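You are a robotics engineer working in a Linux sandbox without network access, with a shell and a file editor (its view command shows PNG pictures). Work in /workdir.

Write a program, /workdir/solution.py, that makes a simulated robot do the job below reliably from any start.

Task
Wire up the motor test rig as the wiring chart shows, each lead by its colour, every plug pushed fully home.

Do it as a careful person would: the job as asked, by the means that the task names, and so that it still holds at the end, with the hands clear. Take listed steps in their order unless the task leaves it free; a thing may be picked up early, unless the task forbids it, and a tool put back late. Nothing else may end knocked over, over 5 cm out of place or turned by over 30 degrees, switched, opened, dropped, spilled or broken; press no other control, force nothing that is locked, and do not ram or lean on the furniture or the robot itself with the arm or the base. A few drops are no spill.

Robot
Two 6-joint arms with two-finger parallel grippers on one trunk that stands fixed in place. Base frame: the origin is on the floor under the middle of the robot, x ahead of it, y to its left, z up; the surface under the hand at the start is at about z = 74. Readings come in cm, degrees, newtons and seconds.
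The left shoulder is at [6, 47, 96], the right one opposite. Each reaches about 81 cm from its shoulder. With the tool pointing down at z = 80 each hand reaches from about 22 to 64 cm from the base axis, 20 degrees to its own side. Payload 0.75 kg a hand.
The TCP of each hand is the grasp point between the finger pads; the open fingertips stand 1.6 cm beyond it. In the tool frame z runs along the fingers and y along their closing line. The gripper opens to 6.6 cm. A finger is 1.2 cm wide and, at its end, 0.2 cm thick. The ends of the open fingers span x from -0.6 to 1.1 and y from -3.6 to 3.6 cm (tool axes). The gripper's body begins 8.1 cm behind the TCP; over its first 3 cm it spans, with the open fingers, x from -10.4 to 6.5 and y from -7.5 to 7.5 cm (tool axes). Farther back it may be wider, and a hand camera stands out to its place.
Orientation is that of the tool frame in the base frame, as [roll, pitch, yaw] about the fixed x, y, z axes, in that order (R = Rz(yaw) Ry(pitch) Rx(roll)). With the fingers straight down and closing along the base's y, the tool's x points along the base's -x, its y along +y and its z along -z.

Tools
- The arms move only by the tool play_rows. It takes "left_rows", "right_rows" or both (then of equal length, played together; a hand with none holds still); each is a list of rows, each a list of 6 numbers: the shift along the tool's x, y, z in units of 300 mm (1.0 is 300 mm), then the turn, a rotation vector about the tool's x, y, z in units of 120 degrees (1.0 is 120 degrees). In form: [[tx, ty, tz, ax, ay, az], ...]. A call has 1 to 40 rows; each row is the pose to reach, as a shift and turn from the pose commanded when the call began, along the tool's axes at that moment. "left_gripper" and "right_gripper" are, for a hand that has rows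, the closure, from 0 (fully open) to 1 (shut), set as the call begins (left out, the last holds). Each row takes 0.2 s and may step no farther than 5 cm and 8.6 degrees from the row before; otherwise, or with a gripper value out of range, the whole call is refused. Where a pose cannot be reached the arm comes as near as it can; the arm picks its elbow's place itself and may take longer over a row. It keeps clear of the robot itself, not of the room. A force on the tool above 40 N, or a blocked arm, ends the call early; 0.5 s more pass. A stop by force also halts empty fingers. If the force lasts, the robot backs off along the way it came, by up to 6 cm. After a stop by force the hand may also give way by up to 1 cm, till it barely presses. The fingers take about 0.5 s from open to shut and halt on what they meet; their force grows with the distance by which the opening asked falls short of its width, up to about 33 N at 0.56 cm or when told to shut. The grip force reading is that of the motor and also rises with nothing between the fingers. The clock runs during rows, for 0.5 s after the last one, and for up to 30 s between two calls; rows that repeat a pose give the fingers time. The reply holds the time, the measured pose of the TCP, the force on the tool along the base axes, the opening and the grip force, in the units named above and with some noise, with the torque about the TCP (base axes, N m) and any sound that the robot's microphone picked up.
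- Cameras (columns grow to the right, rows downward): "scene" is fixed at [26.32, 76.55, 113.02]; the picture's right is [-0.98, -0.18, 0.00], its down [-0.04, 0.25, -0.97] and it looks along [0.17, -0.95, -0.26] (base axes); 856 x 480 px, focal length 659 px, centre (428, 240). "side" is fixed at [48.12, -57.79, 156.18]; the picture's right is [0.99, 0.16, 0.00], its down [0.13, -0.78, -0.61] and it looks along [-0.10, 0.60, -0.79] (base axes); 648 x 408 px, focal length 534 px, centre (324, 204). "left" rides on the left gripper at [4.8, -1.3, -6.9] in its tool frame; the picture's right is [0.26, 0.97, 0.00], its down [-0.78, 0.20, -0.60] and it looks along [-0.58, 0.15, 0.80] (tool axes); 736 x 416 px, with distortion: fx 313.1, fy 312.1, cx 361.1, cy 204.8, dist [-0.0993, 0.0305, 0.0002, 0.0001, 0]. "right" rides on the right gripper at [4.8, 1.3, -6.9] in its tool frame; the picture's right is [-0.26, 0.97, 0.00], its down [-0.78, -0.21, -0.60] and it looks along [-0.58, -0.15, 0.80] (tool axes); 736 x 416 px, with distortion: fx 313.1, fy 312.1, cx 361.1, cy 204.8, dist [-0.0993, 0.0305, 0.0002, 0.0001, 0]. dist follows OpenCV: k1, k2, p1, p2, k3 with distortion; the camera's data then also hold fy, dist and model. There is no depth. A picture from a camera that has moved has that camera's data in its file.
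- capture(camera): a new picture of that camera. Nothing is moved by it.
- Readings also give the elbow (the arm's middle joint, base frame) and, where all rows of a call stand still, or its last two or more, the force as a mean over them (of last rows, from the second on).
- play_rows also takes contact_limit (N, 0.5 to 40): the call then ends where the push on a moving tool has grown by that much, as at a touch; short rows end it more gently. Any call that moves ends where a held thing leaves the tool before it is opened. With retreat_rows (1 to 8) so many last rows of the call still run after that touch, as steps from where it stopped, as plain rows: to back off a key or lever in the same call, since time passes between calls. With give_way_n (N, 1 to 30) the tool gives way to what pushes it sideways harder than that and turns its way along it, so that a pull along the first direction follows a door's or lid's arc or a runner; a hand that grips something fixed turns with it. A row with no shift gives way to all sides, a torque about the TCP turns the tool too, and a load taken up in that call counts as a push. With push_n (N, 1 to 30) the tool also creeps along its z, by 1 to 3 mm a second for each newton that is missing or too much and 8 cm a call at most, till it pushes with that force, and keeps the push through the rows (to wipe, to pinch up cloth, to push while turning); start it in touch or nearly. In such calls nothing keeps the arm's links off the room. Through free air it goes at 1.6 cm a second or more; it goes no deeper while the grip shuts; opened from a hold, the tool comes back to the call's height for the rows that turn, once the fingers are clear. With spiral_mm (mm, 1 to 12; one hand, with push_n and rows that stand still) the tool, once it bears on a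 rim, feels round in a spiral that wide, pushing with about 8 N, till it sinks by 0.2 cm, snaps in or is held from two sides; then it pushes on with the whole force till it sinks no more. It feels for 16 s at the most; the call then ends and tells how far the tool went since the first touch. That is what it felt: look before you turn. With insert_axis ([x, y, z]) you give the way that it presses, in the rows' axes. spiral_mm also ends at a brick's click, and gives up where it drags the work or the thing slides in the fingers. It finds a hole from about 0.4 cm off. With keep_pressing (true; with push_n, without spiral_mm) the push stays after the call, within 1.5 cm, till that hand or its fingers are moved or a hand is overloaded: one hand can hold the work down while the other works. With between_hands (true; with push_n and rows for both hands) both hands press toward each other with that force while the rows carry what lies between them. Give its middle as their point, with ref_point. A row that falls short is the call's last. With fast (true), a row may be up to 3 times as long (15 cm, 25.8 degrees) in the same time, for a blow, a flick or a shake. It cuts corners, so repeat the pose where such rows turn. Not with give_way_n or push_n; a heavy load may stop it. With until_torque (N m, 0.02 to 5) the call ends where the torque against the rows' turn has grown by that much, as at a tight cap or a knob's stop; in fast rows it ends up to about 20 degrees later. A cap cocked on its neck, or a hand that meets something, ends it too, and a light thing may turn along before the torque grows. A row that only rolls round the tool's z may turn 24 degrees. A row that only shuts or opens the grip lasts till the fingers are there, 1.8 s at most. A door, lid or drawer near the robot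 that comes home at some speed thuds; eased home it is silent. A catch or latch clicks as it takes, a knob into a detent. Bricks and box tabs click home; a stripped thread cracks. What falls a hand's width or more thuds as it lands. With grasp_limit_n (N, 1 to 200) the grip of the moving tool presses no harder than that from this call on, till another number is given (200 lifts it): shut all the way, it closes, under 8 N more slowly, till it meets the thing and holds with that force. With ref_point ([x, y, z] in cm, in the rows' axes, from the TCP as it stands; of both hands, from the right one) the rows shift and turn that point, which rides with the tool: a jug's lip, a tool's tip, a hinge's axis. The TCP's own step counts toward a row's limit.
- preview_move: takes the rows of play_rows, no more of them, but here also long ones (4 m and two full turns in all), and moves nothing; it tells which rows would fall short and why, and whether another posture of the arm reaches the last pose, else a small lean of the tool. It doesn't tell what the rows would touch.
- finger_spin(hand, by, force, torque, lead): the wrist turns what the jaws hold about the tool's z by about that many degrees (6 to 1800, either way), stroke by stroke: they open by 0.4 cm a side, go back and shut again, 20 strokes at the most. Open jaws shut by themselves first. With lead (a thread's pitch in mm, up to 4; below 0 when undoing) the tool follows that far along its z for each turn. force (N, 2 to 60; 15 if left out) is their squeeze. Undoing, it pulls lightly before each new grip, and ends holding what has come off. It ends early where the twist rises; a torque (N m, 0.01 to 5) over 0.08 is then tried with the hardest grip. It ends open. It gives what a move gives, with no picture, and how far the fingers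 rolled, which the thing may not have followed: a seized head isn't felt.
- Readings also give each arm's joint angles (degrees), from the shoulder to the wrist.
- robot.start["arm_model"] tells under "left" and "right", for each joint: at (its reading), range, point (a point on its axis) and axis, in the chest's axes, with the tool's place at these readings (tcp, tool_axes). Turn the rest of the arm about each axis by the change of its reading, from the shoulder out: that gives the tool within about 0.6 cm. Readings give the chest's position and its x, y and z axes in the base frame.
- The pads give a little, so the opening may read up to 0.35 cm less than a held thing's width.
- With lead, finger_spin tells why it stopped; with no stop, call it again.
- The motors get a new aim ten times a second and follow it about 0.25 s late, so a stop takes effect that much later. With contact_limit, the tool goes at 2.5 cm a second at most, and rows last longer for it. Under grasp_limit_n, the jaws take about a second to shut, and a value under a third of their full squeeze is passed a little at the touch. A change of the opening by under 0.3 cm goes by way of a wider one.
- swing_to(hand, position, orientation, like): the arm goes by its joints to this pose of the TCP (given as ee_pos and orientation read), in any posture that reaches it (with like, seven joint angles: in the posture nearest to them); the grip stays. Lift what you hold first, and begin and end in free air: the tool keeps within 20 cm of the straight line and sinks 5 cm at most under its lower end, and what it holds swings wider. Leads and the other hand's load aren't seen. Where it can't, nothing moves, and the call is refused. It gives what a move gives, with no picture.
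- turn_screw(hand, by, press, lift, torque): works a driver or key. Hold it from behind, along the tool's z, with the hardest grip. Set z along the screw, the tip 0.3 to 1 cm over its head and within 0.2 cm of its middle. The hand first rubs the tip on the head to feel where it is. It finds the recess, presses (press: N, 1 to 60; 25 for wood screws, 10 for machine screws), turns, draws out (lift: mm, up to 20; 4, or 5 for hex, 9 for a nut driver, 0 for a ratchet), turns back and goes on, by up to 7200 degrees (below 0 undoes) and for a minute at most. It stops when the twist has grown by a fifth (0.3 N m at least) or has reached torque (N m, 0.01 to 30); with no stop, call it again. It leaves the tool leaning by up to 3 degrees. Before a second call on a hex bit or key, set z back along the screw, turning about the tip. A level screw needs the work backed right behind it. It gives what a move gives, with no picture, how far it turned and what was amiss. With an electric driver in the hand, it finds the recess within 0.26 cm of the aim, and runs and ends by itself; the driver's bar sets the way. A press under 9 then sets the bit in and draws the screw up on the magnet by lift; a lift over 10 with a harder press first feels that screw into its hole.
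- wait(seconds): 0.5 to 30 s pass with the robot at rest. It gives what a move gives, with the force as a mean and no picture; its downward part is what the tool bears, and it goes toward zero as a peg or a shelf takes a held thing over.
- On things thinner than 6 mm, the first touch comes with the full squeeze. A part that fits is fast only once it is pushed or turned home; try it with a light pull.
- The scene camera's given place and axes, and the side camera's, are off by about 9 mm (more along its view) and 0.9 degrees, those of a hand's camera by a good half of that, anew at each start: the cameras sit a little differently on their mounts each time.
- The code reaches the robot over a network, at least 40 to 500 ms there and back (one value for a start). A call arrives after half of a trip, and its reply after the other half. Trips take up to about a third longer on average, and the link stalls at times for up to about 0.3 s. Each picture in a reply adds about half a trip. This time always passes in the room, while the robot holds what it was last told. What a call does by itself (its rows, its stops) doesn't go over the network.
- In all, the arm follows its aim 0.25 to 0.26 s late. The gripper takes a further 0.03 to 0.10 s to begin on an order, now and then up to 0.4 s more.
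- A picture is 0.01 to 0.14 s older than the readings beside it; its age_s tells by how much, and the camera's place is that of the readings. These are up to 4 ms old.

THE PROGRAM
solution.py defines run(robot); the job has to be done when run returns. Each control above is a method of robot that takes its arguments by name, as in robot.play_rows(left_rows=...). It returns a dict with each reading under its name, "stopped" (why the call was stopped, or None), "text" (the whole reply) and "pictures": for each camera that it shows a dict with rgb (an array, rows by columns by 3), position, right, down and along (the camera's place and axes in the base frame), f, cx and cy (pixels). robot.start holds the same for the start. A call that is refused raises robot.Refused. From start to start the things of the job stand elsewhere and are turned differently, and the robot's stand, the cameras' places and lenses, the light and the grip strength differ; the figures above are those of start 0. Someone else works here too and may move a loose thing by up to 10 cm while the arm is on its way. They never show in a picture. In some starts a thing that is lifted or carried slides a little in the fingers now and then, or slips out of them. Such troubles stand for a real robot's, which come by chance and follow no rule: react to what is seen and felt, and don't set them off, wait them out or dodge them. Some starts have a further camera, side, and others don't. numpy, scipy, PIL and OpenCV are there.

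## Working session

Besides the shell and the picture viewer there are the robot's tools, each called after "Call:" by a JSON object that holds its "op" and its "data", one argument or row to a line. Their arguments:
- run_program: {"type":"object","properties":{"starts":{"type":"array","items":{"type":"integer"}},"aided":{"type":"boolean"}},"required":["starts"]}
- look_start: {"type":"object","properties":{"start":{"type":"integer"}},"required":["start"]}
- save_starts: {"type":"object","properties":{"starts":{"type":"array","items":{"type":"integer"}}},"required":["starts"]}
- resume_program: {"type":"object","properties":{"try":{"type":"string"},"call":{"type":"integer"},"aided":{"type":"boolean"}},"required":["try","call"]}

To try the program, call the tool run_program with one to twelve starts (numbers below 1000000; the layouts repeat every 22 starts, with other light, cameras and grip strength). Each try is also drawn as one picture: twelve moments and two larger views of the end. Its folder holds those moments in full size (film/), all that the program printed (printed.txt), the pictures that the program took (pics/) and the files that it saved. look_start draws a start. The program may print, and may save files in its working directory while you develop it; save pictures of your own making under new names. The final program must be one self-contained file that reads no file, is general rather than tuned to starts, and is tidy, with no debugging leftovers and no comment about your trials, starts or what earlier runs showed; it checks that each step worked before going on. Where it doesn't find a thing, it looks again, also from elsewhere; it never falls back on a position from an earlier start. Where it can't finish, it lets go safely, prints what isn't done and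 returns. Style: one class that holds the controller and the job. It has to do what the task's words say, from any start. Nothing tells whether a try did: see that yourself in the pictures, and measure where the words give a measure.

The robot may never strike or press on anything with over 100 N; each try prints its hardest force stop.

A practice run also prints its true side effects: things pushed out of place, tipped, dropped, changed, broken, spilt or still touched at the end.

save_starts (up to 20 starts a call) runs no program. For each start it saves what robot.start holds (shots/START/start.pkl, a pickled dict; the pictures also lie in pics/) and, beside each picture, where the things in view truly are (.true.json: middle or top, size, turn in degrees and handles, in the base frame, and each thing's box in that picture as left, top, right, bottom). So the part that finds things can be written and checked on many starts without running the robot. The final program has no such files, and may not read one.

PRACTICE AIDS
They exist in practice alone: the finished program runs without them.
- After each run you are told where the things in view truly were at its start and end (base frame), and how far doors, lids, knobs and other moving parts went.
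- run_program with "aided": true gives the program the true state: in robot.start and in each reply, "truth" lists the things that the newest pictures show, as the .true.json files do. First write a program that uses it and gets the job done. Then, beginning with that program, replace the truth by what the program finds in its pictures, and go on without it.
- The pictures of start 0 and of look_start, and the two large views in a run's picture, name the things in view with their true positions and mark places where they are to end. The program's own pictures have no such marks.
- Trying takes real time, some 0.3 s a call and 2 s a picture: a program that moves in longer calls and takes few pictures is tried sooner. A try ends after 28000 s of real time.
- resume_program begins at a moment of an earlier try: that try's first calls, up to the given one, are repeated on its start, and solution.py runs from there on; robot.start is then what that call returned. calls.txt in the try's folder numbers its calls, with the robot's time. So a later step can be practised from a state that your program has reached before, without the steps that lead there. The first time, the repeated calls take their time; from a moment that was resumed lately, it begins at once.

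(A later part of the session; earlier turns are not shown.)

```bash
cd /workdir; grep -n "SHIFT" runs/026_start2004/debug.txt; n=$(grep -n ">> stopped" runs/026_start2004/debug.txt | head -1 | cut -d: -f1); sed -n $((n-16)),$((n+36))p runs/026_start2004/debug.txt | cut -c1-220; python3 dev/stats.py 026
```

```text
214:[155] SHIFT 8.009496510013584 1.7627792400698816 held True
332:[211] SHIFT 0.6632854211089745 3.2702243686187007 held True
449:[268] SHIFT 1.8345075699432705 3.828560064280887 held True
[146]  glide [-3.73  9.49  6.21] err [ 0.12 -0.04  0.16]
[147]  look left 88 0.94 at [-3.7   9.37  6.38] res [ 0.07  0.02 -0.03] [0.01 0.11 0.01]
[147]    find_plugs black [-3.72  6.22] -92/-0 s1.00 e[-0.03  0.19 -0.01] [-7.3  6.2] -91/-0 s0.99 e[-0.01  0.17 -0.01]
[147]    room_beside [2.25 2.25]
[148]  glide [-3.66  7.98  4.69] err [0.16 0.04 0.2 ]
[149]  glide [-3.68  7.34  3.45] err [-0.07 -0.07  0.15]
[150]  look left 76 0.85 at [-3.75  7.32  3.62] res [0.03 0.01 0.01] [ 0.02  0.03 -0.08]
[151]  glide [-3.73  6.87  2.47] err [ 0.12  0.05 -0.05]
[152]  glide [-3.75  6.51  1.75] err [ 0.08 -0.01 -0.05]
[153]  fingers 1.07 33.0
[154]  glide [-3.63  6.43  6.7 ] err [-0.18  0.09 -0.03]
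[155]  look left 65 0.84 at [-3.8   6.5   6.66] res [ 0.03  0.   -0.  ] [0.02 0.06 0.02]
[155]    find_held black s 0.97 moved [0.11 0.01 0.02] -0.1 e [-0.02  0.11 -0.05] tilt -0.04 [0]
[155]  UNSETTLE 0.0
[155] SHIFT 8.009496510013584 1.7627792400698816 held True
[155]   via [array([-11.8,   4.7,   9. ]), array([-2.2, 30.1, 13.1])]
[156]    >> stopped in row 21 (left hand): the force on the tool passed its limit at 40 N (the readings are from after the stop); the commanded pose is now the measured one None
[156] SETBACK connect RuntimeError('stopped in row 21 (left hand): the force on the tool passed its limit at 40 N (the readings are from after the stop); the commanded pose
[156]   via [array([-2.1, 28.7, 11. ]), array([-3.6,  6.4,  9. ])]
[157]    >> stopped in row 6 (left hand): the force on the tool passed its limit at 40 N (the readings are from after the stop); the commanded pose is now the measured one None
[157] SETBACK free_hands RuntimeError('stopped in row 6 (left hand): the force on the tool passed its limit at 40 N (the readings are from after the stop); the commanded pose 
[157]   via [array([-3.6,  6.4,  9. ])]
[158]    >> stopped in row 4 (left hand): the force on the tool passed its limit at 51 N (the readings are from after the stop); the commanded pose is now the measured one None
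[158] SETBACK free_hands RuntimeError('stopped in row 4 (left hand): the force on the tool passed its limit at 51 N (the readings are from after the stop); the commanded pose 
[158]   via [array([-3.6,  6.4,  9. ])]
[159]    >> stopped in row 3 (left hand): the force on the tool passed its limit at 40 N (the readings are from after the stop); the commanded pose is now the measured one None
[159] SETBACK free_hands RuntimeError('stopped in row 3 (left hand): the force on the tool passed its limit at 40 N (the readings are from after the stop); the commanded pose 
[160]  travel left [-13.64   7.91  17.65] err [ 0.08  0.04 -0.42] q [-57. -42.  49.   5.  78. -60.]
[161]  look left 0 0.29 at [-13.56   7.97  17.23] res [ 0.  0. -0.] [ 0.  0. -0.]
[161] SETBACK connect RuntimeError('the rig is not where it was')
[161]   via [array([-3.6,  6.4,  9. ])]
[162]    >> stopped in row 17 (left hand): the force on the tool passed its limit at 51 N (the readings are from after the stop); the commanded pose is now the measured one None
[162] SETBACK free_hands RuntimeError('stopped in row 17 (left hand): the force on the tool passed its limit at 51 N (the readings are from after the stop); the commanded pose
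[163]    >> stopped in row 3 (left hand): the force on the tool passed its limit at 40 N (the readings are from after the stop); the commanded pose is now the measured one None
[163] SETBACK free_hands RuntimeError('stopped in row 3 (left hand): the force on the tool passed its limit at 40 N (the readings are from after the stop); the commanded pose 
[164]    >> stopped in row 3 (left hand): the force on the tool passed its limit at 50 N (the readings are from after the stop); the commanded pose is now the measured one None
[164] SETBACK free_hands RuntimeError('stopped in row 3 (left hand): the force on the tool passed its limit at 50 N (the readings are from after the stop); the commanded pose 
[165]  travel left [-13.64   7.91  17.65] err [ 0.17  0.16 -0.6 ] q [-57. -42.  50.   5.  78. -61.]
[166]  look left 0 0.25 at [-13.47   8.06  17.06] res [-0. -0. -0.] [0. 0. 0.]
[166] SETBACK connect RuntimeError('the rig is not where it was')
[166]   via [array([-3.6,  6.4,  9. ])]
[167]    >> stopped in row 19 (left hand): the force on the tool passed its limit at 52 N (the readings are from after the stop); the commanded pose is now the measured one None
[167] SETBACK free_hands RuntimeError('stopped in row 19 (left hand): the force on the tool passed its limit at 52 N (the readings are from after the stop); the commanded pose
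[168]    >> stopped in row 3 (left hand): the force on the tool passed its limit at 40 N (the readings are from after the stop); the commanded pose is now the measured one None
[168] SETBACK free_hands RuntimeError('stopped in row 3 (left hand): the force on the tool passed its limit at 40 N (the readings are from after the stop); the commanded pose 
[169]    >> stopped in row 3 (left hand): the force on the tool passed its limit at 48 N (the readings are from after the stop); the commanded pose is now the measured one None
[169] SETBACK free_hands RuntimeError('stopped in row 3 (left hand): the force on the tool passed its limit at 48 N (the readings are from after the stop); the commanded pose 
[170]  travel left [-13.64   7.91  17.65] err [ 0.16  0.33 -0.75] q [-57. -42.  50.   5.  77. -60.]
[171]  look left 0 0.27 at [-13.48   8.24  16.91] res [-0.  0.  0.] [-0. -0. -0.]
[171] SETBACK connect RuntimeError('the rig is not where it was')
[171]   via [array([-3.6,  6.4,  9. ])]
[172]    >> stopped in row 18 (left hand): the force on the tool passed its limit at 57 N (the readings are from after the stop); the commanded pose is now the measured one None
[172] SETBACK free_hands RuntimeError('stopped in row 18 (left hand): the force on the tool passed its limit at 57 N (the readings are from after the stop); the commanded pose
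026_start2002 aims 1011111 press 4334333 Fmax 30.71 minheld 0.59 blind 31 []
026_start2004 aims 111112121 press 434343332 Fmax 28.32 minheld 0.43 blind 37 []
026_start2006 aims 1111111111 press 4443435433 Fmax 34.73 minheld 0.56 blind 4 []
026_start2009 aims 10111112123 press 43444433334 Fmax 26.51 minheld 0.66 blind 7 [(143, 'green', '', [0.1, -0.0, -0.1], '-1.33'), (391, 'yellow', '', [0.2, -0.0, -0.1], '-9.88')]
026_start2016 aims 10121111112 press 44334434433 Fmax 30.46 minheld 0.58 blind 4 []
026_start2019 aims 1111111121 press 4433323443 Fmax 27.59 minheld 0.52 blind 1 [(218, 'red', 'first', [-0.3, 0.0, 0.4], '-0.77')]
026_start2020 aims 61111111120 press 34433333544 Fmax 22.68 minheld 0.49 blind 6 [(48, 'blue', '', [0.0, 0.0, 0.0], '-6.87'), (67, 'blue', '', [-0.0, 0.0, -0.0], '4.91')]
026_start2023 aims 1111111111 press 4344343433 Fmax 26.22 minheld 0.58 blind 6 []
```

```bash
cd /workdir; grep -n "PLAN\|SETBACK\|INSERT\|insert\|sweep" runs/026_start2020/debug.txt | cut -c1-200 | head -50; cat runs/026_start2020/printed.txt | tail -5 | cut -c1-200
```

```text
30:[24] PLAN voltmeter - right from [ 3.16 -5.64] 91 pitch 27 skew,roll [-15. -15.] spot None
122:[94] PLAN voltmeter + right from [-3.74 -5.64] 91 pitch 27 skew,roll [-0.  0.] spot None
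164:[124] PLAN motor S- right from [-0.34 -5.56] 90 pitch 21 skew,roll [ 0. -5.] spot None
169:[126] SETBACK connect RuntimeError('the plug is not where it was')
170:[126] PLAN motor S- right from [-2.33 -6.04] 81 pitch 27 skew,roll [-0.  0.] spot None
212:[157] PLAN motor S+ right from [-7.34 -5.39] 90 pitch 27 skew,roll [-0.  0.] spot None
253:[186] PLAN supply - left from [-3.75  6.17] -91 pitch 33 skew,roll [-0.  0.] spot None
300:[219] PLAN supply + left from [-10.77   6.1 ] -91 pitch 39 skew,roll [-0.  0.] spot None
341:[248] PLAN ammeter IN left from [-14.31   5.95] -89 pitch 27 skew,roll [ -0. -15.] spot None
383:[278] PLAN motor - left from [-7.3   6.23] -92 pitch 27 skew,roll [-0.  0.] spot None
424:[307] PLAN motor + right from [-10.7   -5.68] 91 pitch 27 skew,roll [0. 5.] spot None
469:[340] PLAN ammeter OUT right from [-14.31  -5.34] 91 pitch 33 skew,roll [ 5. 15.] spot None
Setback: the plug is not where it was
All ten plugs are home.
calls 404 clock 783.1 real 1509
```

```bash
cd /workdir; cat dev/wrap.py; cat dev/p3_reach.py; grep -n "def rig_guesses" -A28 dev/p1_geometry.py
```

```text
"""Development wrapper: logs calls, pictures and perception results."""
import sys; sys.path.insert(0,'/workdir/dev')
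import sol, pickle, time, traceback, copy
from sol import *
np.set_printoptions(precision=2, suppress=True, linewidth=220)
def heading(pose): return np.degrees(np.arctan2(pose[1,0],pose[0,0]))
def tilt(pose): return -np.degrees(np.arcsin(pose[2,0]))
def pack(r):
    r=dict(r); r['pictures']={k:{**p,'rgb':cv2.imencode('.png',p['rgb'],[16,1])[1]} for k,p in r.get('pictures',{}).items()}; return r
def unpack(r):
    r=dict(r); r['pictures']={k:{**p,'rgb':cv2.imdecode(p['rgb'],1)} for k,p in r.get('pictures',{}).items()}; return r
class Tap:
    def __init__(s,robot,out): s.r=robot; s.start=robot.start; s.Refused=robot.Refused; s.log=[]; s.truth=robot.start.get('truth') or []; s.out=out; s.cap=None
    def __getattr__(s,n):
        def f(**kw):
            r=getattr(s.r,n)(**kw); s.log.append((n,kw,pack(r)))
            if n=='capture':
                s.cap=len(s.log)-1
                if r.get('truth'): s.truth=r['truth']
            elif r.get('stopped') or r.get('heard'): s.out('   >>',r.get('stopped'),r.get('heard'))
            return r
        return f
class Replay:
    Refused=ValueError
    def __init__(s,D): s.start=unpack(D['start']); s.it=iter([l for l in D['log'] if l])
    def __getattr__(s,n):
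        def f(**kw):
            m,_,r=next(s.it); assert m==n,(m,n); return unpack(r)
        return f
def debug(robot,job=lambda w:w.work(),save=True,cls=None,snap=None,limit=600):
    F=open('debug.txt','w') if save else sys.stdout; P=[]; t0=time.time()
    def out(*a): print(f'[{len(tap.log)}]',*a,file=F,flush=True)
    tap=Tap(robot,out); G=None
    for x in tap.truth:
        if 'rig' in x['name']: G=frame(turn(2,x['yaw']+90),x['centre'][:2]+[75.4])@shift(y=-.23)
    def true_plugs(c): return [carry(inv(G),np.array(x['centre'])) for x in tap.truth if x['name']==c+' plug'] if G is not None else []
    def miss(c,pose):
        p=carry(pose,np.array([.5,0,0])); T=true_plugs(c)
        return min((p-t for t in T),key=norm) if T else None
    def spy(name,show):
        g=getattr(sol,name); g=getattr(g,'raw',g)
        def f(view,*a):
            r=g(view,*a); P.append(dict(fn=name,cap=tap.cap,rig=getattr(view,'rig',None),hidden=cv2.imencode('.png',view.hidden)[1],white=getattr(view,'white',None),args=a,res=r,true={c:true_plugs(c) for c in TINTS}))
            out('  ',name,*show(view,r,*a)); return r
        f.raw=g; setattr(sol,name,f)
    R=lambda x:round(float(x),2)
    spy('find_plugs',lambda v,r,c:[c]+[f'{p.pose[:2,3]} {heading(p.pose):.0f}/{tilt(p.pose):.0f} s{p.score:.2f}{"" if p.whole else " part"} e{miss(c,p.pose)}' for p in r if p.score>.45])
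    def held(v,r,c,e):
        d=pose_to_twist(inv(e)@r[0]); return [c,'s',R(r[1]),'moved',d[[0,1,2]],R(np.degrees(d[4])),'e',miss(c,inv(v.rig)@r[0]),'tilt',R(-np.degrees(np.arcsin((inv(v.rig)@r[0])[2,0]))),[90-t['tilt'] for t in tap.truth if t['name']==c+' plug' and G is not None and norm(carry(inv(G),np.array(t['centre']))-(inv(v.rig)@r[0])[:3,3])<2.5]]
    spy('find_held',held)
    spy('find_seated',lambda v,r,c,s:[c,s,'depth',R(r[0]),'s',R(r[1]),'true',[t for t in true_plugs(c) if abs(t[1]-SOCKETS[s])<1.5 and t[2]>2]])
    spy('room_beside',lambda v,r,p:[r])
    spy('chart_colours',lambda v,r:[r])
    spy('rig_guesses',lambda v,r,c:[[g[:2,3] for g in r],'true',None if G is None else G[:2,3]])
    class W(cls or Wiring):
        def match(s,*a):
            s.fit=super().match(*a); return s.fit
        def look(s,hand,view=None):
            v=super().look(hand,view); e=pose_to_twist(inv(s.tool(hand))@inv(s.residual[hand])@s.tool(hand))
            out(' look',hand,v.matched,R(s.fit.share),'at',s.tool(hand)[:3,3],'res',e[:3],np.degrees(e[3:]))
            P.append(dict(fn='look',cap=tap.cap,rig=v.rig,hand=hand,matched=v.matched,mount=s.mount(hand),opening=s.opening(hand))); return v
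        def glide(s,hand,tool,*a,**k):
            super().glide(hand,tool,*a,**k); (s.sock and s.held) or out(' glide',tool[:3,3],'err',s.tool(hand)[:3,3]-tool[:3,3])
        def travel(s,hand,tool,*a,**k):
            super().travel(hand,tool,*a,**k); out(' travel',hand,tool[:3,3],'err',s.tool(hand)[:3,3]-tool[:3,3],'q',s.joints(hand).round())
        def route(s,hand,goal,op):
            p=super().route(hand,goal,op)
            if len(p)>1: out('  via',[s.tool_at(hand,q)[:3,3].round(1) for q in p[:-1]])
            return p
        def plan(s,plug,socket):
            r=super().plan(plug,socket); e=Rotation.from_matrix((r[1]@inv(r[2]))[:3,:3]).as_euler('ZXY',degrees=True)
            out('PLAN',socket,r[0],'from',plug[:2,3],round(heading(plug)),'pitch',round(np.degrees(np.arcsin(r[2][0,2]))),'skew,roll',e[:2].round(),'spot',None if r[3] is None else (r[3][:2,3],round(heading(r[3])))); return r
        def advance(s,hand,mouth,depths):
            s.sock=min(SOCKETS,key=lambda k:abs(SOCKETS[k]-mouth[1,3]))
            if depths[0]<0: s.F0=np.array(s.reading[hand+'_wrist_force'])
            try: super().advance(hand,mouth,depths)
            finally: s.sock=None
        def press(s,hand,socket,slack):
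            s.sock=socket; s.F0=np.zeros(3); out(' PRESS',socket,'from',s.pin(hand,socket),'q',s.joints(hand).round(1),'slack',slack)
            try: return super().press(hand,socket,slack)
            finally: s.sock=None
        def attempt(s,step,*a):
            def f(*a):
                try: step(*a)
                except Exception as e: out('SETBACK',step.__name__,repr(e)[:150]); raise
            return super().attempt(f,*a)
        def pull_out(s,hand,socket,slack):
            s.sock=socket; out(' PULL',socket)
            try: super().pull_out(hand,socket,slack)
            finally: s.sock=None
        def unsettle(s,d):
            if d is not RIG_PRESSED: out(' UNSETTLE',R(d[0,0]**.5))
            super().unsettle(d)
        def check_command(s,h):
            c=s.command[h]; super().check_command(h)
            if c is not s.command[h]: out(' RESYNC',c-s.command[h])
        def push_again(s,socket): out('AGAIN',socket); super().push_again(socket)
        sock=None
        def play(s,hand,commands,opening=None):
            q0=s.joints(hand)
            try: super().play(hand,commands,opening)
            finally:
                if s.sock and s.held: out('   pin',s.pin(hand,s.sock),'dF',(np.array(s.reading[hand+'_wrist_force'])-s.F0)@s.rig()[:3,:3],'|F|',R(norm(s.reading[hand+'_wrist_force'])),'dq',s.joints(hand)-q0)
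        def set_fingers(s,hand,op):
            super().set_fingers(hand,op); out(' fingers',s.opening(hand),s.reading[hand+'_gripper_force'])
    STATES={}
    def snapshot(s):
        STATES[len(tap.log)]={k:(list(v) if k=='sightings' else copy.deepcopy(v)) for k,v in s.__dict__.items() if k not in('robot','reading','sock','F0','first_view')}
    def prepare(s):
        if not snap: Wiring.prepare(s)
    def connect(s,*a):
        snapshot(s)
        if sum(1 for l in tap.log if l)>limit: raise SystemError('limit')
        return Wiring.connect(s,*a)
    play0=W.play
    def play(s,*a,**k):
        snapshot(s); play0(s,*a,**k)
    W.prepare=prepare; W.connect=connect; W.play=play; W.out=staticmethod(out)
    w=W.__new__(W)
    if snap:
        run,n=snap.split(':'); G,S=pickle.load(open(f'/workdir/runs/{run}/states.pkl','rb'))
        if 'left_ee_pos' not in robot.start:
            tap.start=unpack([l[2] for l in pickle.load(open(f'/workdir/runs/{run}/log.pkl','rb'))['log'][:int(n)] if l and l[0]!='capture'][-1])
        w.__init__(tap); w.__dict__.update(S[int(n)]); tap.log+=[None]*int(n)
    else: w.__init__(tap)
    try: job(w)
    except SystemError: pass
    except Exception: traceback.print_exc(file=F); print(traceback.format_exc()[-600:])
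    finally:
        out('rig',pose_to_twist(inv(G)@w.rig())*[1,1,1,57.3,57.3,57.3] if G is not None else w.rig()[:3,3],[w.errors[UNKNOWNS[h,'joints']] for h in HANDS])
        print('calls',len(tap.log),'clock',w.reading['clock'],'real',round(time.time()-t0))
        if save: pickle.dump((G,STATES),open('states.pkl','wb'))
        if save: pickle.dump(dict(start=pack(tap.start),log=tap.log,P=P,G=G),open('log.pkl','wb'))
    return w
from p2_plugs import *

# Boxes, as lowest and highest corner, that the hands keep clear of: instruments, motor, knobs, wall.
OBSTACLES = [((6.5, 19.9, -2), (16, 34.7, 10.8)), ((6.5, 5.6, -2), (16, 17, 10.8)),
             ((6.5, -17.1, -2), (16, 2.7, 6.9)), ((6.5, -31.9, -2), (16, -20.5, 10.8)),
             ((8.6, -13.5, 0), (14, -2.1, 12.6)), ((5.2, 21.1, 7.6), (7, 26, 9.6)),
             ((5.2, 6.9, 7.6), (7, 8.9, 9.6)), ((5.2, -30.7, 7.6), (7, -28.7, 9.6)),
             ((14, -200, 13), (200, 200, 200))]
STAND = [((-60, -80, 0), (18, 80, 83.3))]  # in the base frame
GRIPPER_BOXES = [((-2.2, -7.5, -10.4), (2.2, 7.5, -7.4)), ((-11.2, -2.3, -13.6), (-3, 2.3, -9)),
                 ((3, -2.4, -9.6), (6.5, 2.4, -6.8)), ((-3.5, -3.5, -23), (3.5, 3.5, -10))]


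def box_edges(low, high):
    points = grid(*(np.linspace(a, b, int((b - a) / 2) + 2) for a, b in zip(low, high))).T
    return points[((points == low) | (points == high)).sum(1) >= 2]


def finger_cloud(opening):
    wedge = FINGER_END + (FINGER_ROOT - FINGER_END) * np.linspace(0, 1.35, 7)[:, None, None]
    knuckle = grid((-2.5, 0, 2.7), (0.7, 2.8), (-4.4, -5.5, -7.4)).T
    return np.vstack([finger_points(np.vstack([*wedge, knuckle]), opening, side) for side in (1, -1)])


def box_gap(clouds, boxes):
    """Least distance from each point cloud to the boxes; below 0 inside them."""
    gaps = []
    for low, high in boxes:
        out = np.maximum(low - clouds, clouds - high)
        gaps.append((norm(np.maximum(out, 0), axis=-1) + np.minimum(out.max(-1), 0)).min(-1))
    return np.min(gaps, 0)


def excess(amount, scale):
    return (np.maximum(amount, 0) / scale) ** 2


def strain(joints):
    """Cost of arm postures: rising toward a straight elbow or wrist, infinite past the limits."""
    _, dip, bend, roll, pitch, spin = np.moveaxis(joints, -1, 0)
    twist = np.maximum(np.abs(roll), np.abs(spin))
    bad = (dip > -7) | (bend < 20) | (bend > 145) | (pitch < 10) | (pitch > 120) | (twist > 168)
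    return np.where(bad, np.inf, excess(55 - bend, 15) + excess(38 - bend, 3) + excess(28 - pitch, 8)
                    + excess(18 - pitch, 2) + excess(twist - 150, 8))


def grip(pitch):
    """Pose of the tool in the frame of the plug that it holds, leaning back by pitch."""
    rot = tool_rotation(0, pitch)
    return frame(rot, np.array([-0.15, 0, 0.1]) - rot @ (0.39, 0, 1.0))


def laying_spots():
    x, y, yaw = grid((-12, -8, -4), np.arange(-28, 29, 4), (-40, 0, 40))
    return frame(turn(2, yaw), np.c_[x, y, 0 * x + BARREL_R])


GRIPPER_BODY = np.vstack([box_edges(*box) for box in GRIPPER_BOXES])
```

```bash
cd /workdir; sed -n 28,122p runs/026_start2020/debug.txt | cut -c1-190; sed -n 469,560p runs/026_start2020/debug.txt | cut -c1-190
```

```text
[24]    find_plugs green [-7.32 -5.65] 92/-0 s1.00 e[-0.13 -0.05 -0.01] [-3.74 -5.64] 91/-0 s1.00 e[-0.14 -0.   -0.01]
[24]    find_plugs blue [-0.38 -5.64] 92/-0 s1.00 e[-0.19 -0.07 -0.01] [ 3.16 -5.64] 91/-0 s1.00 e[-0.24 -0.12 -0.01]
[24] PLAN voltmeter - right from [ 3.16 -5.64] 91 pitch 27 skew,roll [-15. -15.] spot None
[24]   via [array([-0.8, -8.5, 13. ])]
[25]  travel right [ 1.16 -8.54  6.02] err [-0.02 -0.14 -0.09] q [ 50. -49.  92.  -2.  18. -30.]
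[26]  look right 255 0.92 at [ 1.11 -8.5   5.93] res [ 0.06 -0.04 -0.03] [-0.05  0.16  0.09]
[26]    find_plugs blue [-0.34 -5.56] 90/0 s1.00 e[-0.13  0.02 -0.01] [ 3.24 -5.59] 89/0 s1.00 e[-0.14 -0.08 -0.01]
[26]    room_beside [2.25 2.25]
[27]  glide [ 1.74 -6.99  4.55] err [ 0.1  -0.13 -0.07]
[28]  glide [ 2.23 -6.47  3.35] err [-0.09  0.07  0.04]
[29]  look right 208 0.88 at [ 2.11 -6.43  3.38] res [ 0.02 -0.04 -0.01] [-0.08  0.09  0.06]
[30]  glide [ 2.57 -6.07  2.4 ] err [ 0.01  0.01 -0.01]
[31]  glide [ 2.85 -5.77  1.71] err [-0.03  0.07  0.27]
[32]  glide [ 2.85 -5.77  1.71] err [0.14 0.15 0.24]
[33]  fingers 1.04 33.4
[34]  glide [ 3.05 -5.65  6.93] err [-0.15 -0.14 -0.67]
[35]  look right 85 0.87 at [ 2.92 -5.77  6.28] res [ 0.04 -0.01 -0.  ] [-0.05  0.09  0.11]
[35]    find_held blue s 0.85 moved [0.11 0.03 0.03] 0.81 e [-0.08 -0.1  -0.04] tilt 1.22 [0]
[35]   via [array([ 0.9, -5.8, 13. ])]
[36]  travel right [ -0.02 -27.87   8.97] err [0.04 0.01 0.08] q [ 55. -49.  96. -50.  75.  70.]
[37]  look right 59 0.98 at [  0.   -28.18   9.02] res [-0.08  0.16 -0.18] [-0.1  -0.14 -0.01]
[37]    find_held blue s 0.88 moved [ 0.02 -0.   -0.03] 0.25 e [-0.31  0.12  0.02] tilt 0.96 [0]
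[38]    pin [-2.6   0.01  0.93] dF [ -8.94 -11.55   0.7 ] |F| 13.41 dq [-0.19  5.11 -1.12 -1.88 -2.89  3.85]
[39]    pin [-2.01  0.12  0.01] dF [-0.01  2.   -0.4 ] |F| 11.86 dq [-0.64  1.61 -0.98 -0.59 -1.09  0.57]
[40]  look right 31 0.65 at [  1.13 -27.43   4.93] res [ 0.   -0.03  0.03] [0.04 0.05 0.04]
[40]    find_held blue s 0.87 moved [ 0.01 -0.   -0.01] -0.02 e [-0.33  0.36 -0.07] tilt 0.05 [-1]
[41]    pin [-1.4  -0.07  0.08] dF [-0.7 -1.  -0.4] |F| 12.84 dq [-0.93  0.55 -0.63 -0.65  0.57 -0.37]
[42]    pin [-0.92  0.12  0.  ] dF [-0.2 -0.8  0.5] |F| 12.72 dq [-0.39  0.39 -0.78 -0.29 -0.27 -0.48]
[43]  look right 28 0.76 at [  2.2  -27.74   4.89] res [-0.01 -0.01  0.03] [ 0.05  0.01 -0.01]
[43]    find_held blue s 0.9 moved [ 0.02 -0.   -0.  ] -0.9 e [-0.34  0.41  0.01] tilt -0.78 [-1]
[44]    pin [-0.46 -0.06 -0.01] dF [-1.59 -1.91  0.  ] |F| 15.02 dq [-1.01  0.33 -1.34  1.06  0.31 -1.88]
[45]    pin [-0.07 -0.03 -0.06] dF [-4.39 -1.62  0.  ] |F| 16.73 dq [-0.43  0.4  -0.81 -0.    0.03 -0.44]
[46]    pin [ 0.02  0.04 -0.29] dF [-15.08  -3.88   3.61] |F| 27.49 dq [ 0.01  0.91 -1.04  0.28  0.74  0.05]
[47]    pin [-1.15 -0.09  0.25] dF [ 32.37  22.87 -17.62] |F| 16.6 dq [ 1.37 -2.46  4.01 -0.99 -1.33  2.23]
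[48]  look right 28 0.67 at [  1.98 -27.94   5.16] res [0.01 0.   0.06] [ 0.05  0.05 -0.01]
[48]    find_held blue s 0.84 moved [0.03 0.01 0.02] -6.87 e [-0.25  0.49 -0.08] tilt -5.54 [-5]
[49]    pin [-1.4   0.14  0.  ] dF [-18.09 -21.19  13.61] |F| 14.62 dq [-1.7   2.11 -6.12  7.81  4.32 -6.59]
[50]    pin [-0.8  -0.12  0.12] dF [-16.3  -18.88  13.11] |F| 11.7 dq [-0.69  0.19 -0.42 -0.72  0.04 -0.62]
[51]  look right 24 0.8 at [  2.47 -28.27   4.97] res [-0.08  0.17 -0.17] [-0.04  0.01 -0.04]
[51]    find_held blue s 0.84 moved [-0.01 -0.    0.03] -1.18 e [-0.25  0.2  -0.  ] tilt -0.92 [1]
[52]    pin [-0.59  0.05 -0.08] dF [-2.59 -1.61 -0.5 ] |F| 14.31 dq [-0.25  1.04 -2.26  1.41  0.94 -1.03]
[53]    pin [ 0.03 -0.07  0.03] dF [-4.99 -2.22  0.3 ] |F| 16.58 dq [-0.68  0.26 -0.81 -0.39  0.12 -1.43]
[54]    pin [ 0.06  0.1  -0.16] dF [-14.48  -2.77   4.41] |F| 25.59 dq [-0.1   0.51 -0.92  0.73  0.3  -0.21]
[55]    pin [-1.23  0.02  0.16] dF [ 29.79  20.94 -16.42] |F| 15.01 dq [ 1.42 -2.07  3.69 -0.42 -1.19  2.28]
[56]  look right 17 0.89 at [  1.99 -27.8    5.03] res [-0.13  0.12 -0.09] [-0.05 -0.02 -0.04]
[56]    find_held blue s 0.79 moved [-0.01 -0.    0.01] -0.3 e [-0.35  0.29  0.06] tilt -0.52 [1]
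[57]    pin [-1.45  0.1  -0.04] dF [-18.2  -21.78  11.81] |F| 16.04 dq [-0.01  0.66 -0.83  0.73  0.8  -0.28]
[58]    pin [-0.83 -0.09  0.07] dF [-16.62 -17.37  13.11] |F| 12.41 dq [-0.69  0.25 -0.64 -0.56  0.05 -0.58]
[59]  look right 27 0.84 at [  2.65 -27.99   4.97] res [ 0.01  0.16 -0.14] [-0.07  0.06  0.  ]
[59]    find_held blue s 0.76 moved [ 0.   -0.    0.01] -0.64 e [-0.31  0.29  0.01] tilt -0.71 [2]
[60]    pin [-0.51 -0.05 -0.  ] dF [-1.99 -3.51 -1.1 ] |F| 15.68 dq [-0.34  0.3  -0.7   0.53  0.03 -0.93]
[61]    pin [ 0.04  0.02 -0.04] dF [-1.29 -3.9  -1.8 ] |F| 15.36 dq [-0.56  0.69 -1.47  0.14  0.42 -0.74]
[62]    pin [ 0.12  0.1  -0.08] dF [-9.19 -3.04  0.71] |F| 21.24 dq [-0.08  0.6  -1.09  0.43  0.91 -0.72]
[63]    pin [-1.4  -0.14  0.26] dF [ 27.69  23.32 -14.62] |F| 18.41 dq [ 1.45 -2.56  4.52 -0.28 -1.58  2.55]
[64]  look right 15 0.75 at [  1.8 -28.    5.1] res [-0.1   0.13 -0.09] [-0.05 -0.03 -0.04]
[64]    find_held blue s 0.79 moved [ 0.    0.   -0.01] 0.43 e [-0.26  0.28  0.02] tilt 0.23 [2]
[65]    pin [-1.42  0.01  0.29] dF [-19.31 -22.77  12.71] |F| 14.17 dq [ 0.23  0.1  -0.07 -0.61 -0.02  0.36]
[66]    pin [-0.87  0.06  0.24] dF [-19.7  -23.18  12.51] |F| 14.66 dq [-0.61  0.67 -1.43  0.17  0.41 -0.84]
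[67]  look right 25 0.78 at [  2.57 -27.85   5.05] res [-0.02  0.12 -0.19] [-0.01 -0.01 -0.01]
[67]    find_held blue s 0.86 moved [-0.03  0.01 -0.05] 4.91 e [-0.21  0.16 -0.09] tilt 3.2 [2]
[68]    pin [-0.33 -0.    0.13] dF [ 19.01  22.27 -11.71] |F| 17.03 dq [ 0.9  -0.83  3.   -4.63 -2.81  2.7 ]
[69]    pin [0.07 0.04 0.06] dF [-0.4  1.2  1.2] |F| 14.47 dq [-0.43  0.2  -0.49 -0.13 -0.47  0.12]
[70]    pin [ 0.38  0.1  -0.04] dF [-2.    0.79 -0.9 ] |F| 15.28 dq [-0.27  0.93 -1.52  0.28  1.03 -1.35]
[71]    pin [-1.71 -0.15  0.17] dF [ 20.71  20.78 -11.81] |F| 16.87 dq [ 2.03 -2.47  4.75  0.28 -1.04  3.9 ]
[72]  look right 0 0.89 at [  1.49 -27.76   5.11] res [-0. -0.  0.] [-0. -0. -0.]
[72]    find_held blue s 0.91 moved [ 0.02 -0.02 -0.03] 0.5 e [-0.25  0.27 -0.11] tilt -0.19 [-1]
[73]    pin [-1.49  0.05 -0.27] dF [-18.71 -20.37  14.71] |F| 14.52 dq [-0.06  0.79 -0.05 -0.91 -0.6   0.05]
[74]    pin [-0.82 -0.07 -0.19] dF [-18.41 -20.97  13.61] |F| 14.32 dq [-0.89  0.37 -1.17  0.05  0.23 -1.05]
[75]  look right 26 0.81 at [  2.39 -28.02   4.71] res [-0.05  0.09 -0.11] [-0.01  0.03 -0.05]
[75]    find_held blue s 0.93 moved [ 0.03 -0.01 -0.03] -0.02 e [-0.22  0.06 -0.12] tilt -0.14 [-1]
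[76]    pin [-0.42  0.02 -0.12] dF [-1.  -0.7 -0.4] |F| 15.32 dq [-0.11  0.46 -1.19 -0.01  0.46 -0.66]
[77]    pin [ 0.02  0.05 -0.19] dF [-0.2  1.2  0.6] |F| 13.87 dq [-0.58 -0.03 -0.3  -0.1  -0.75 -0.92]
[78]    pin [ 0.09  0.05 -0.28] dF [-7.4  -0.13  2.51] |F| 20.63 dq [-0.03  0.95 -1.36  0.47  1.36 -0.31]
[79]    pin [-1.42  0.15 -0.02] dF [ 25.61  20.9  -16.12] |F| 16.63 dq [ 1.7  -2.23  3.82 -0.07 -1.36  2.21]
[80]  look right 28 0.78 at [  1.8  -27.7    4.92] res [-0.01  0.12 -0.15] [ 0.01 -0.02 -0.08]
[80]    find_held blue s 0.91 moved [-0.01  0.    0.02] -1.22 e [-0.19  0.03 -0.1 ] tilt -1.28 [-2]
[81]    pin [-1.4   0.22  0.04] dF [-17.51 -19.87  12.81] |F| 12.98 dq [-0.22  0.54 -1.53  1.46  1.3  -1.67]
[82]    pin [-0.91  0.1   0.07] dF [-17.71 -21.57  13.21] |F| 14.46 dq [-0.72  0.22 -0.77  0.07  0.02 -0.82]
[83]  look right 30 0.79 at [  2.27 -27.62   5.04] res [-0.02  0.09 -0.07] [-0.02  0.04 -0.03]
[83]    find_held blue s 0.96 moved [ 0.01 -0.01 -0.01] -0.58 e [-0.25  0.07 -0.09] tilt -0.38 [-1]
[84]    pin [-0.48  0.19 -0.06] dF [-0.8  1.1  0.2] |F| 14.24 dq [-0.49  0.71 -1.05 -0.04  0.09 -0.63]
[85]    pin [ 0.06  0.26 -0.04] dF [-2.3  -0.71  0.7 ] |F| 16.61 dq [-0.54  0.41 -1.11 -0.01  0.13 -1.13]
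[86]    pin [0.53 0.06 0.01] dF [-3.3   0.69  1.6 ] |F| 16.69 dq [-0.65  0.37 -0.86 -0.04  0.34 -0.44]
[87]    pin [ 1.09  0.07 -0.02] dF [-1.61  3.69  2.6 ] |F| 14.24 dq [-0.48  0.24 -0.45 -0.58 -0.54 -0.05]
[87]  PRESS voltmeter - from [ 1.09  0.07 -0.02] q [ 48.9 -38.8  84.4 -48.4  74.2  64.5] slack [-0.03 -0.33 -0.15 -0.2  -0.1  -0.03]
[88]    pin [ 1.37  0.06 -0.06] dF [-7.72  4.27 -1.4 ] |F| 8.93 dq [-0.32 -0.05 -0.02 -0.24 -0.62 -0.03]
[89]    >> None snap
[89]    pin [ 1.83  0.1  -0.05] dF [-13.11   0.85  -2.99] |F| 13.47 dq [-0.43  0.05 -0.27 -0.41 -0.62 -0.43]
[90]    pin [ 1.88  0.1  -0.12] dF [-19.02   4.53  -0.99] |F| 19.57 dq [-0.19 -0.07 -0.05  0.32 -0.31 -0.11]
[91]    pin [ 1.85  0.09 -0.01] dF [-10.96 -11.14   1.61] |F| 15.71 dq [ 0.   -0.08 -0.15  0.23  0.28 -0.17]
[92]  fingers 2.22 0.0
[93]  glide [  3.12 -24.53   8.28] err [ 0.24  0.03 -0.1 ]
[94]  look right 85 0.83 at [  3.38 -24.5    8.21] res [-0.    0.09 -0.03] [-0.14  0.02 -0.08]
[94]    find_seated blue voltmeter - depth 1.8 s 1.0 true [array([  5.91, -28.87,   4.  ])]
[94] PLAN voltmeter + right from [-3.74 -5.64] 91 pitch 27 skew,roll [-0.  0.] spot None
[340] PLAN ammeter OUT right from [-14.31  -5.34] 91 pitch 33 skew,roll [ 5. 15.] spot None
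[340]   via [array([-12.6,  -9.1,   9. ])]
[341]  travel right [-12.62  -9.08   5.75] err [0.2 0.1 0.1] q [ 48. -52. 101.  56.  42. -88.]
[342]  look right 0 0.0 at [-12.43  -8.95   5.87] res [ 0.  0. -0.] [-0. -0. -0.]
[342]    find_plugs yellow [-14.67  -5.13] 82/-0 s1.00 e[-0.09  0.49 -0.01]
[342]    room_beside [2.25 2.25]
[343]  glide [-13.76  -7.34   4.37] err [ 0.12 -0.06 -0.02]
[344]  glide [-14.03  -6.56   3.24] err [-0.02  0.05  0.13]
[345]  look right 31 0.68 at [-14.08  -6.54   3.33] res [-0.04 -0.02 -0.03] [ 0.06 -0.1  -0.03]
[346]  glide [-14.22  -6.     2.34] err [0.01 0.05 0.07]
[347]  glide [-14.37  -5.55   1.7 ] err [0.24 0.05 0.37]
[348]  glide [-14.37  -5.55   1.7 ] err [0.29 0.19 0.37]
[349]  fingers 1.03 33.1
[350]  glide [-14.3   -5.26   6.94] err [-0.25  0.01 -0.37]
[351]  look right 0 0.63 at [-14.52  -5.23   6.61] res [ 0.  0. -0.] [-0.  0.  0.]
[351]    find_held yellow s 0.8 moved [-0.12 -0.03  0.15] -0.1 e [-0.02  0.24  0.02] tilt -0.25 [0]
[351]   via [array([-14.5,  -5.2,   9. ])]
[352]  travel right [0.17 8.01 9.26] err [-0.04 -0.41 -0.37] q [ 65. -33.  58. -39.  32.  99.]
[353]  look right 138 0.88 at [0.11 7.67 8.89] res [-0.02 -0.06 -0.01] [0.13 0.04 0.08]
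[353]    find_held yellow s 0.71 moved [-0.04  0.01  0.05] 0.71 e [ 0.03  0.09 -0.13] tilt 1.01 [1]
[354]    pin [-2.41  0.19  0.87] dF [-1.5  -0.01  2.6 ] |F| 20.57 dq [-0.35  4.51 -2.13 -4.89 -2.39  5.13]
[355]    pin [-2.04  0.    0.01] dF [ 0.19  1.7  -0.3 ] |F| 18.95 dq [-0.43  0.95 -0.12 -0.7  -0.76  0.59]
[356]  look right 112 0.94 at [1.32 8.   5.11] res [-0.03 -0.02  0.  ] [0.04 0.02 0.05]
[356]    find_held yellow s 0.8 moved [-0.05  0.01  0.02] -0.06 e [ 0.01  0.11 -0.07] tilt 0.15 [0]
[357]    pin [-1.47 -0.12 -0.04] dF [ 0.2 -0.5 -0.3] |F| 19.2 dq [-0.62  0.47 -0.74  0.46 -0.2  -0.93]
[358]    pin [-0.86  0.03  0.02] dF [-0.49 -2.2  -1.1 ] |F| 20.8 dq [-0.67  0.54 -1.18  1.6  -0.39 -2.13]
[359]  look right 101 0.95 at [2.59 8.08 5.13] res [-0.02 -0.05  0.  ] [ 0.09  0.02 -0.02]
[359]    find_held yellow s 0.82 moved [-0.05  0.01  0.03] 0.13 e [-0.07  0.07 -0.02] tilt 0.21 [0]
[360]    pin [-0.45 -0.06 -0.03] dF [ 0.1 -0.1 -0.1] |F| 20.82 dq [-0.28  0.57 -0.97  0.21  0.69 -0.73]
[361]    pin [ 0.12 -0.    0.04] dF [-0.9  -0.91 -0.5 ] |F| 21.89 dq [-0.53  0.53 -1.21  1.26  0.14 -1.78]
[362]    pin [0.35 0.02 0.01] dF [-1.4   0.49  0.3 ] |F| 21.09 dq [-0.23  0.29 -0.57  0.68  0.06 -0.99]
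[363]    pin [-1.68 -0.27 -0.49] dF [ 19.66  39.11 -13.14] |F| 24.79 dq [ 1.66 -1.89  4.74 -4.18 -1.17  6.16]
[364]  look right 103 0.94 at [1.78 7.74 4.58] res [-0.04 -0.03  0.02] [0.04 0.   0.11]
[364]    find_held yellow s 0.83 moved [0.   0.   0.01] -0.01 e [-0.08  0.03 -0.07] tilt 0.42 [0]
[365]    pin [-1.31  0.17  0.48] dF [-14.39 -31.58  13.43] |F| 12.45 dq [-0.    0.03 -1.58  0.22  0.77 -0.68]
[366]    pin [-0.96  0.06  0.02] dF [-16.66 -37.29  13.64] |F| 18.3 dq [-0.42  0.7  -0.7   1.06  0.01 -1.34]
[367]  look right 99 0.9 at [2.57 8.09 5.03] res [-0.01 -0.01 -0.02] [0.01 0.04 0.04]
[367]    find_held yellow s 0.77 moved [-0.05  0.01  0.03] 0.5 e [-0.13  0.06  0.01] tilt 0.39 [-1]
[368]    pin [-0.37  0.15  0.03] dF [ 0.37  4.7  -0.6 ] |F| 14.0 dq [-0.55  0.5  -0.8   0.2  -0.56 -0.77]
[369]    pin [ 0.01 -0.15 -0.06] dF [-1.79 -2.31 -0.2 ] |F| 21.02 dq [-0.34  0.23 -0.55  0.85  0.78 -1.01]
[370]    pin [ 0.49  0.02 -0.03] dF [-6.36 -6.64  1.01] |F| 27.14 dq [-0.33  0.83 -1.83  1.54  0.7  -1.78]
[371]    pin [ 0.61  0.2  -0.2 ] dF [-0.46  9.4   0.39] |F| 11.62 dq [-0.24  0.27  0.    0.05 -1.12 -0.09]
[371]  PRESS ammeter OUT from [ 0.61  0.2  -0.2 ] q [ 61.5 -24.1  50.8 -40.5  28.7  99.1] slack [ 0.09 -0.83  0.23  0.13  0.04  0.23]
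[372]    pin [ 0.97  0.16 -0.23] dF [ 0.31 15.1  -2.31] |F| 15.28 dq [-0.39  0.06  0.34 -0.98 -1.17  0.94]
[373]    pin [ 1.08  0.21 -0.27] dF [-6.18 12.86 -0.5 ] |F| 14.28 dq [-0.26  0.04  0.08  0.54 -0.78 -0.02]
[374]    pin [ 1.12  0.22 -0.29] dF [-14.04   7.11  -0.99] |F| 15.77 dq [-0.01  0.01  0.22 -0.89 -0.43  1.34]
[375]    pin [ 1.18  0.24 -0.31] dF [-13.47  11.52  -2.59] |F| 17.91 dq [-0.09  0.01  0.16 -0.33 -0.41  0.16]
[376]    pin [ 1.17  0.11 -0.24] dF [ 4.54  9.63 -2.41] |F| 10.91 dq [-0.07 -0.31  0.45 -0.   -0.1  -0.07]
[377]  fingers 2.24 0.1
[378]  glide [1.92 5.81 8.24] err [-0.15 -0.   -0.49]
[379]  look right 121 0.89 at [1.67 5.77 7.86] res [ 0.02 -0.04  0.08] [0.08 0.06 0.18]
[379]    find_seated yellow ammeter OUT depth 0.96 s 0.65 true [array([5.05, 8.62, 4.  ])]
[379] AGAIN ammeter OUT
[379]   via [array([-0.3,  5.8, 13. ])]
[381]  travel left [1.26 8.7  9.24] err [-0.67 -2.17  1.59] q [-60. -52.  87.  45.  41. -91.]
[382]  look left 211 0.91 at [ 0.65  6.39 10.88] res [0.03 0.1  0.01] [-0.19 -0.   -0.22]
[383]  glide [2.18 8.7  7.82] err [ 0.01 -0.29  0.15]
[384]  glide [2.94 8.7  6.64] err [-0.06  0.01 -0.13]
[385]  look left 156 0.88 at [2.93 8.85 6.46] res [ 0.02 -0.02 -0.04] [-0.09  0.05 -0.06]
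[386]  glide [3.54 8.7  5.72] err [ 0.06  0.09 -0.08]
[387]  glide [3.98 8.7  5.05] err [-0.05  0.01  0.05]
[388]  fingers 1.02 33.2
[388]  PRESS ammeter OUT from [0.99 0.01 0.  ] q [-55.1 -43.8  84.8  45.8  37.7 -90.5] slack [-0.04 -0.36 -0.13  0.11  0.39 -0.25]
[389]    pin [1.16 0.   0.  ] dF [-7.79 -2.84 -0.79] |F| 8.33 dq [ 0.22  0.06 -0.09 -0.   -0.36 -0.46]
[390]    pin [ 1.47 -0.01  0.01] dF [-13.42   3.63  -4.69] |F| 14.67 dq [ 0.47  0.02 -0.05 -0.05 -0.74  0.62]
[391]    >> None snap
[391]    pin [ 1.67 -0.01  0.03] dF [-17.1    0.22  -3.28] |F| 17.42 dq [ 0.26  0.01 -0.02  0.15 -0.44  0.11]
[392]    pin [ 1.68 -0.02  0.01] dF [-22.61   0.89  -1.58] |F| 22.68 dq [ 0.12 -0.03  0.01 -0.36 -0.24  0.23]
[393]    pin [ 1.63 -0.02  0.05] dF [ 2.49  0.11 -5.1 ] |F| 5.68 dq [-0.08 -0.05 -0.   -0.05  0.18 -0.  ]
[394]  fingers 2.26 0.0
[395]  glide [1.83 8.84 9.34] err [0.16 0.16 0.24]
[396]  look left 184 0.84 at [1.97 9.01 9.6 ] res [ 0.   -0.02 -0.01] [-0.    0.05 -0.04]
[396]    find_seated yellow ammeter OUT depth 1.76 s 0.73 true [array([5.75, 8.63, 4.  ])]
[396]   via [array([-0. ,  9. , 13.6])]
[397]  travel left [ 1.96 29.79 13.39] err [-0.01 -0.21 -0.03] q [-27. -72. 106.   6.  46. -32.]
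[398]  look left 136 0.82 at [ 1.91 29.6  13.32] res [-0.02 -0.02 -0.03] [ 0.01  0.01 -0.02]
[398]    find_seated black supply - depth 1.82 s 1.0 true [array([ 5.58, 30.03,  4.  ])]
[398]    find_seated red supply + depth 1.79 s 1.0 true [array([ 5.68, 24.43,  4.  ])]
[398]    find_seated red ammeter IN depth 1.82 s 1.0 true [array([ 5.66, 13.83,  4.  ])]
[398]   via [array([-0.1, 29.6, 17.3]), array([-0. ,  8.4, 17.4])]
[399]  travel left [ 1.96  8.39 13.39] err [0.14 0.12 0.03] q [-51. -49.  70.  11.  62. -56.]
[400]  look left 186 0.78 at [ 2.22  8.47 13.44] res [ 0.07  0.02 -0.04] [-0.06  0.1  -0.05]
[400]    find_seated yellow ammeter OUT depth 1.74 s 0.75 true [array([5.75, 8.63, 4.  ])]
[400]    find_seated yellow motor + depth 1.77 s 1.0 true [array([ 5.81, -0.07,  4.  ])]
[400]    find_seated black motor - depth 1.81 s 0.84 true [array([ 5.79, -4.87,  4.  ])]
[400]    find_seated green motor S+ depth 1.9 s 0.64 true [array([ 5.87, -9.67,  4.  ])]
[400]   via [array([ 0.2,  8.5, 17.4])]
[401]   via [array([ -0. , -14.1,  17.4])]
[402]  travel right [  1.96 -14.09  13.39] err [ 0.15  0.63 -0.22] q [ 49. -52.  76. -12.  60.  52.]
[403]  look right 135 0.73 at [  2.11 -13.49  12.96] res [-0.03  0.03 -0.11] [-0.11 -0.02 -0.  ]
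[403]    find_seated blue motor S- depth 1.76 s 1.0 true [array([  5.86, -14.47,   4.  ])]
[403]    find_seated green voltmeter + depth 1.77 s 1.0 true [array([  5.92, -23.67,   4.  ])]
```

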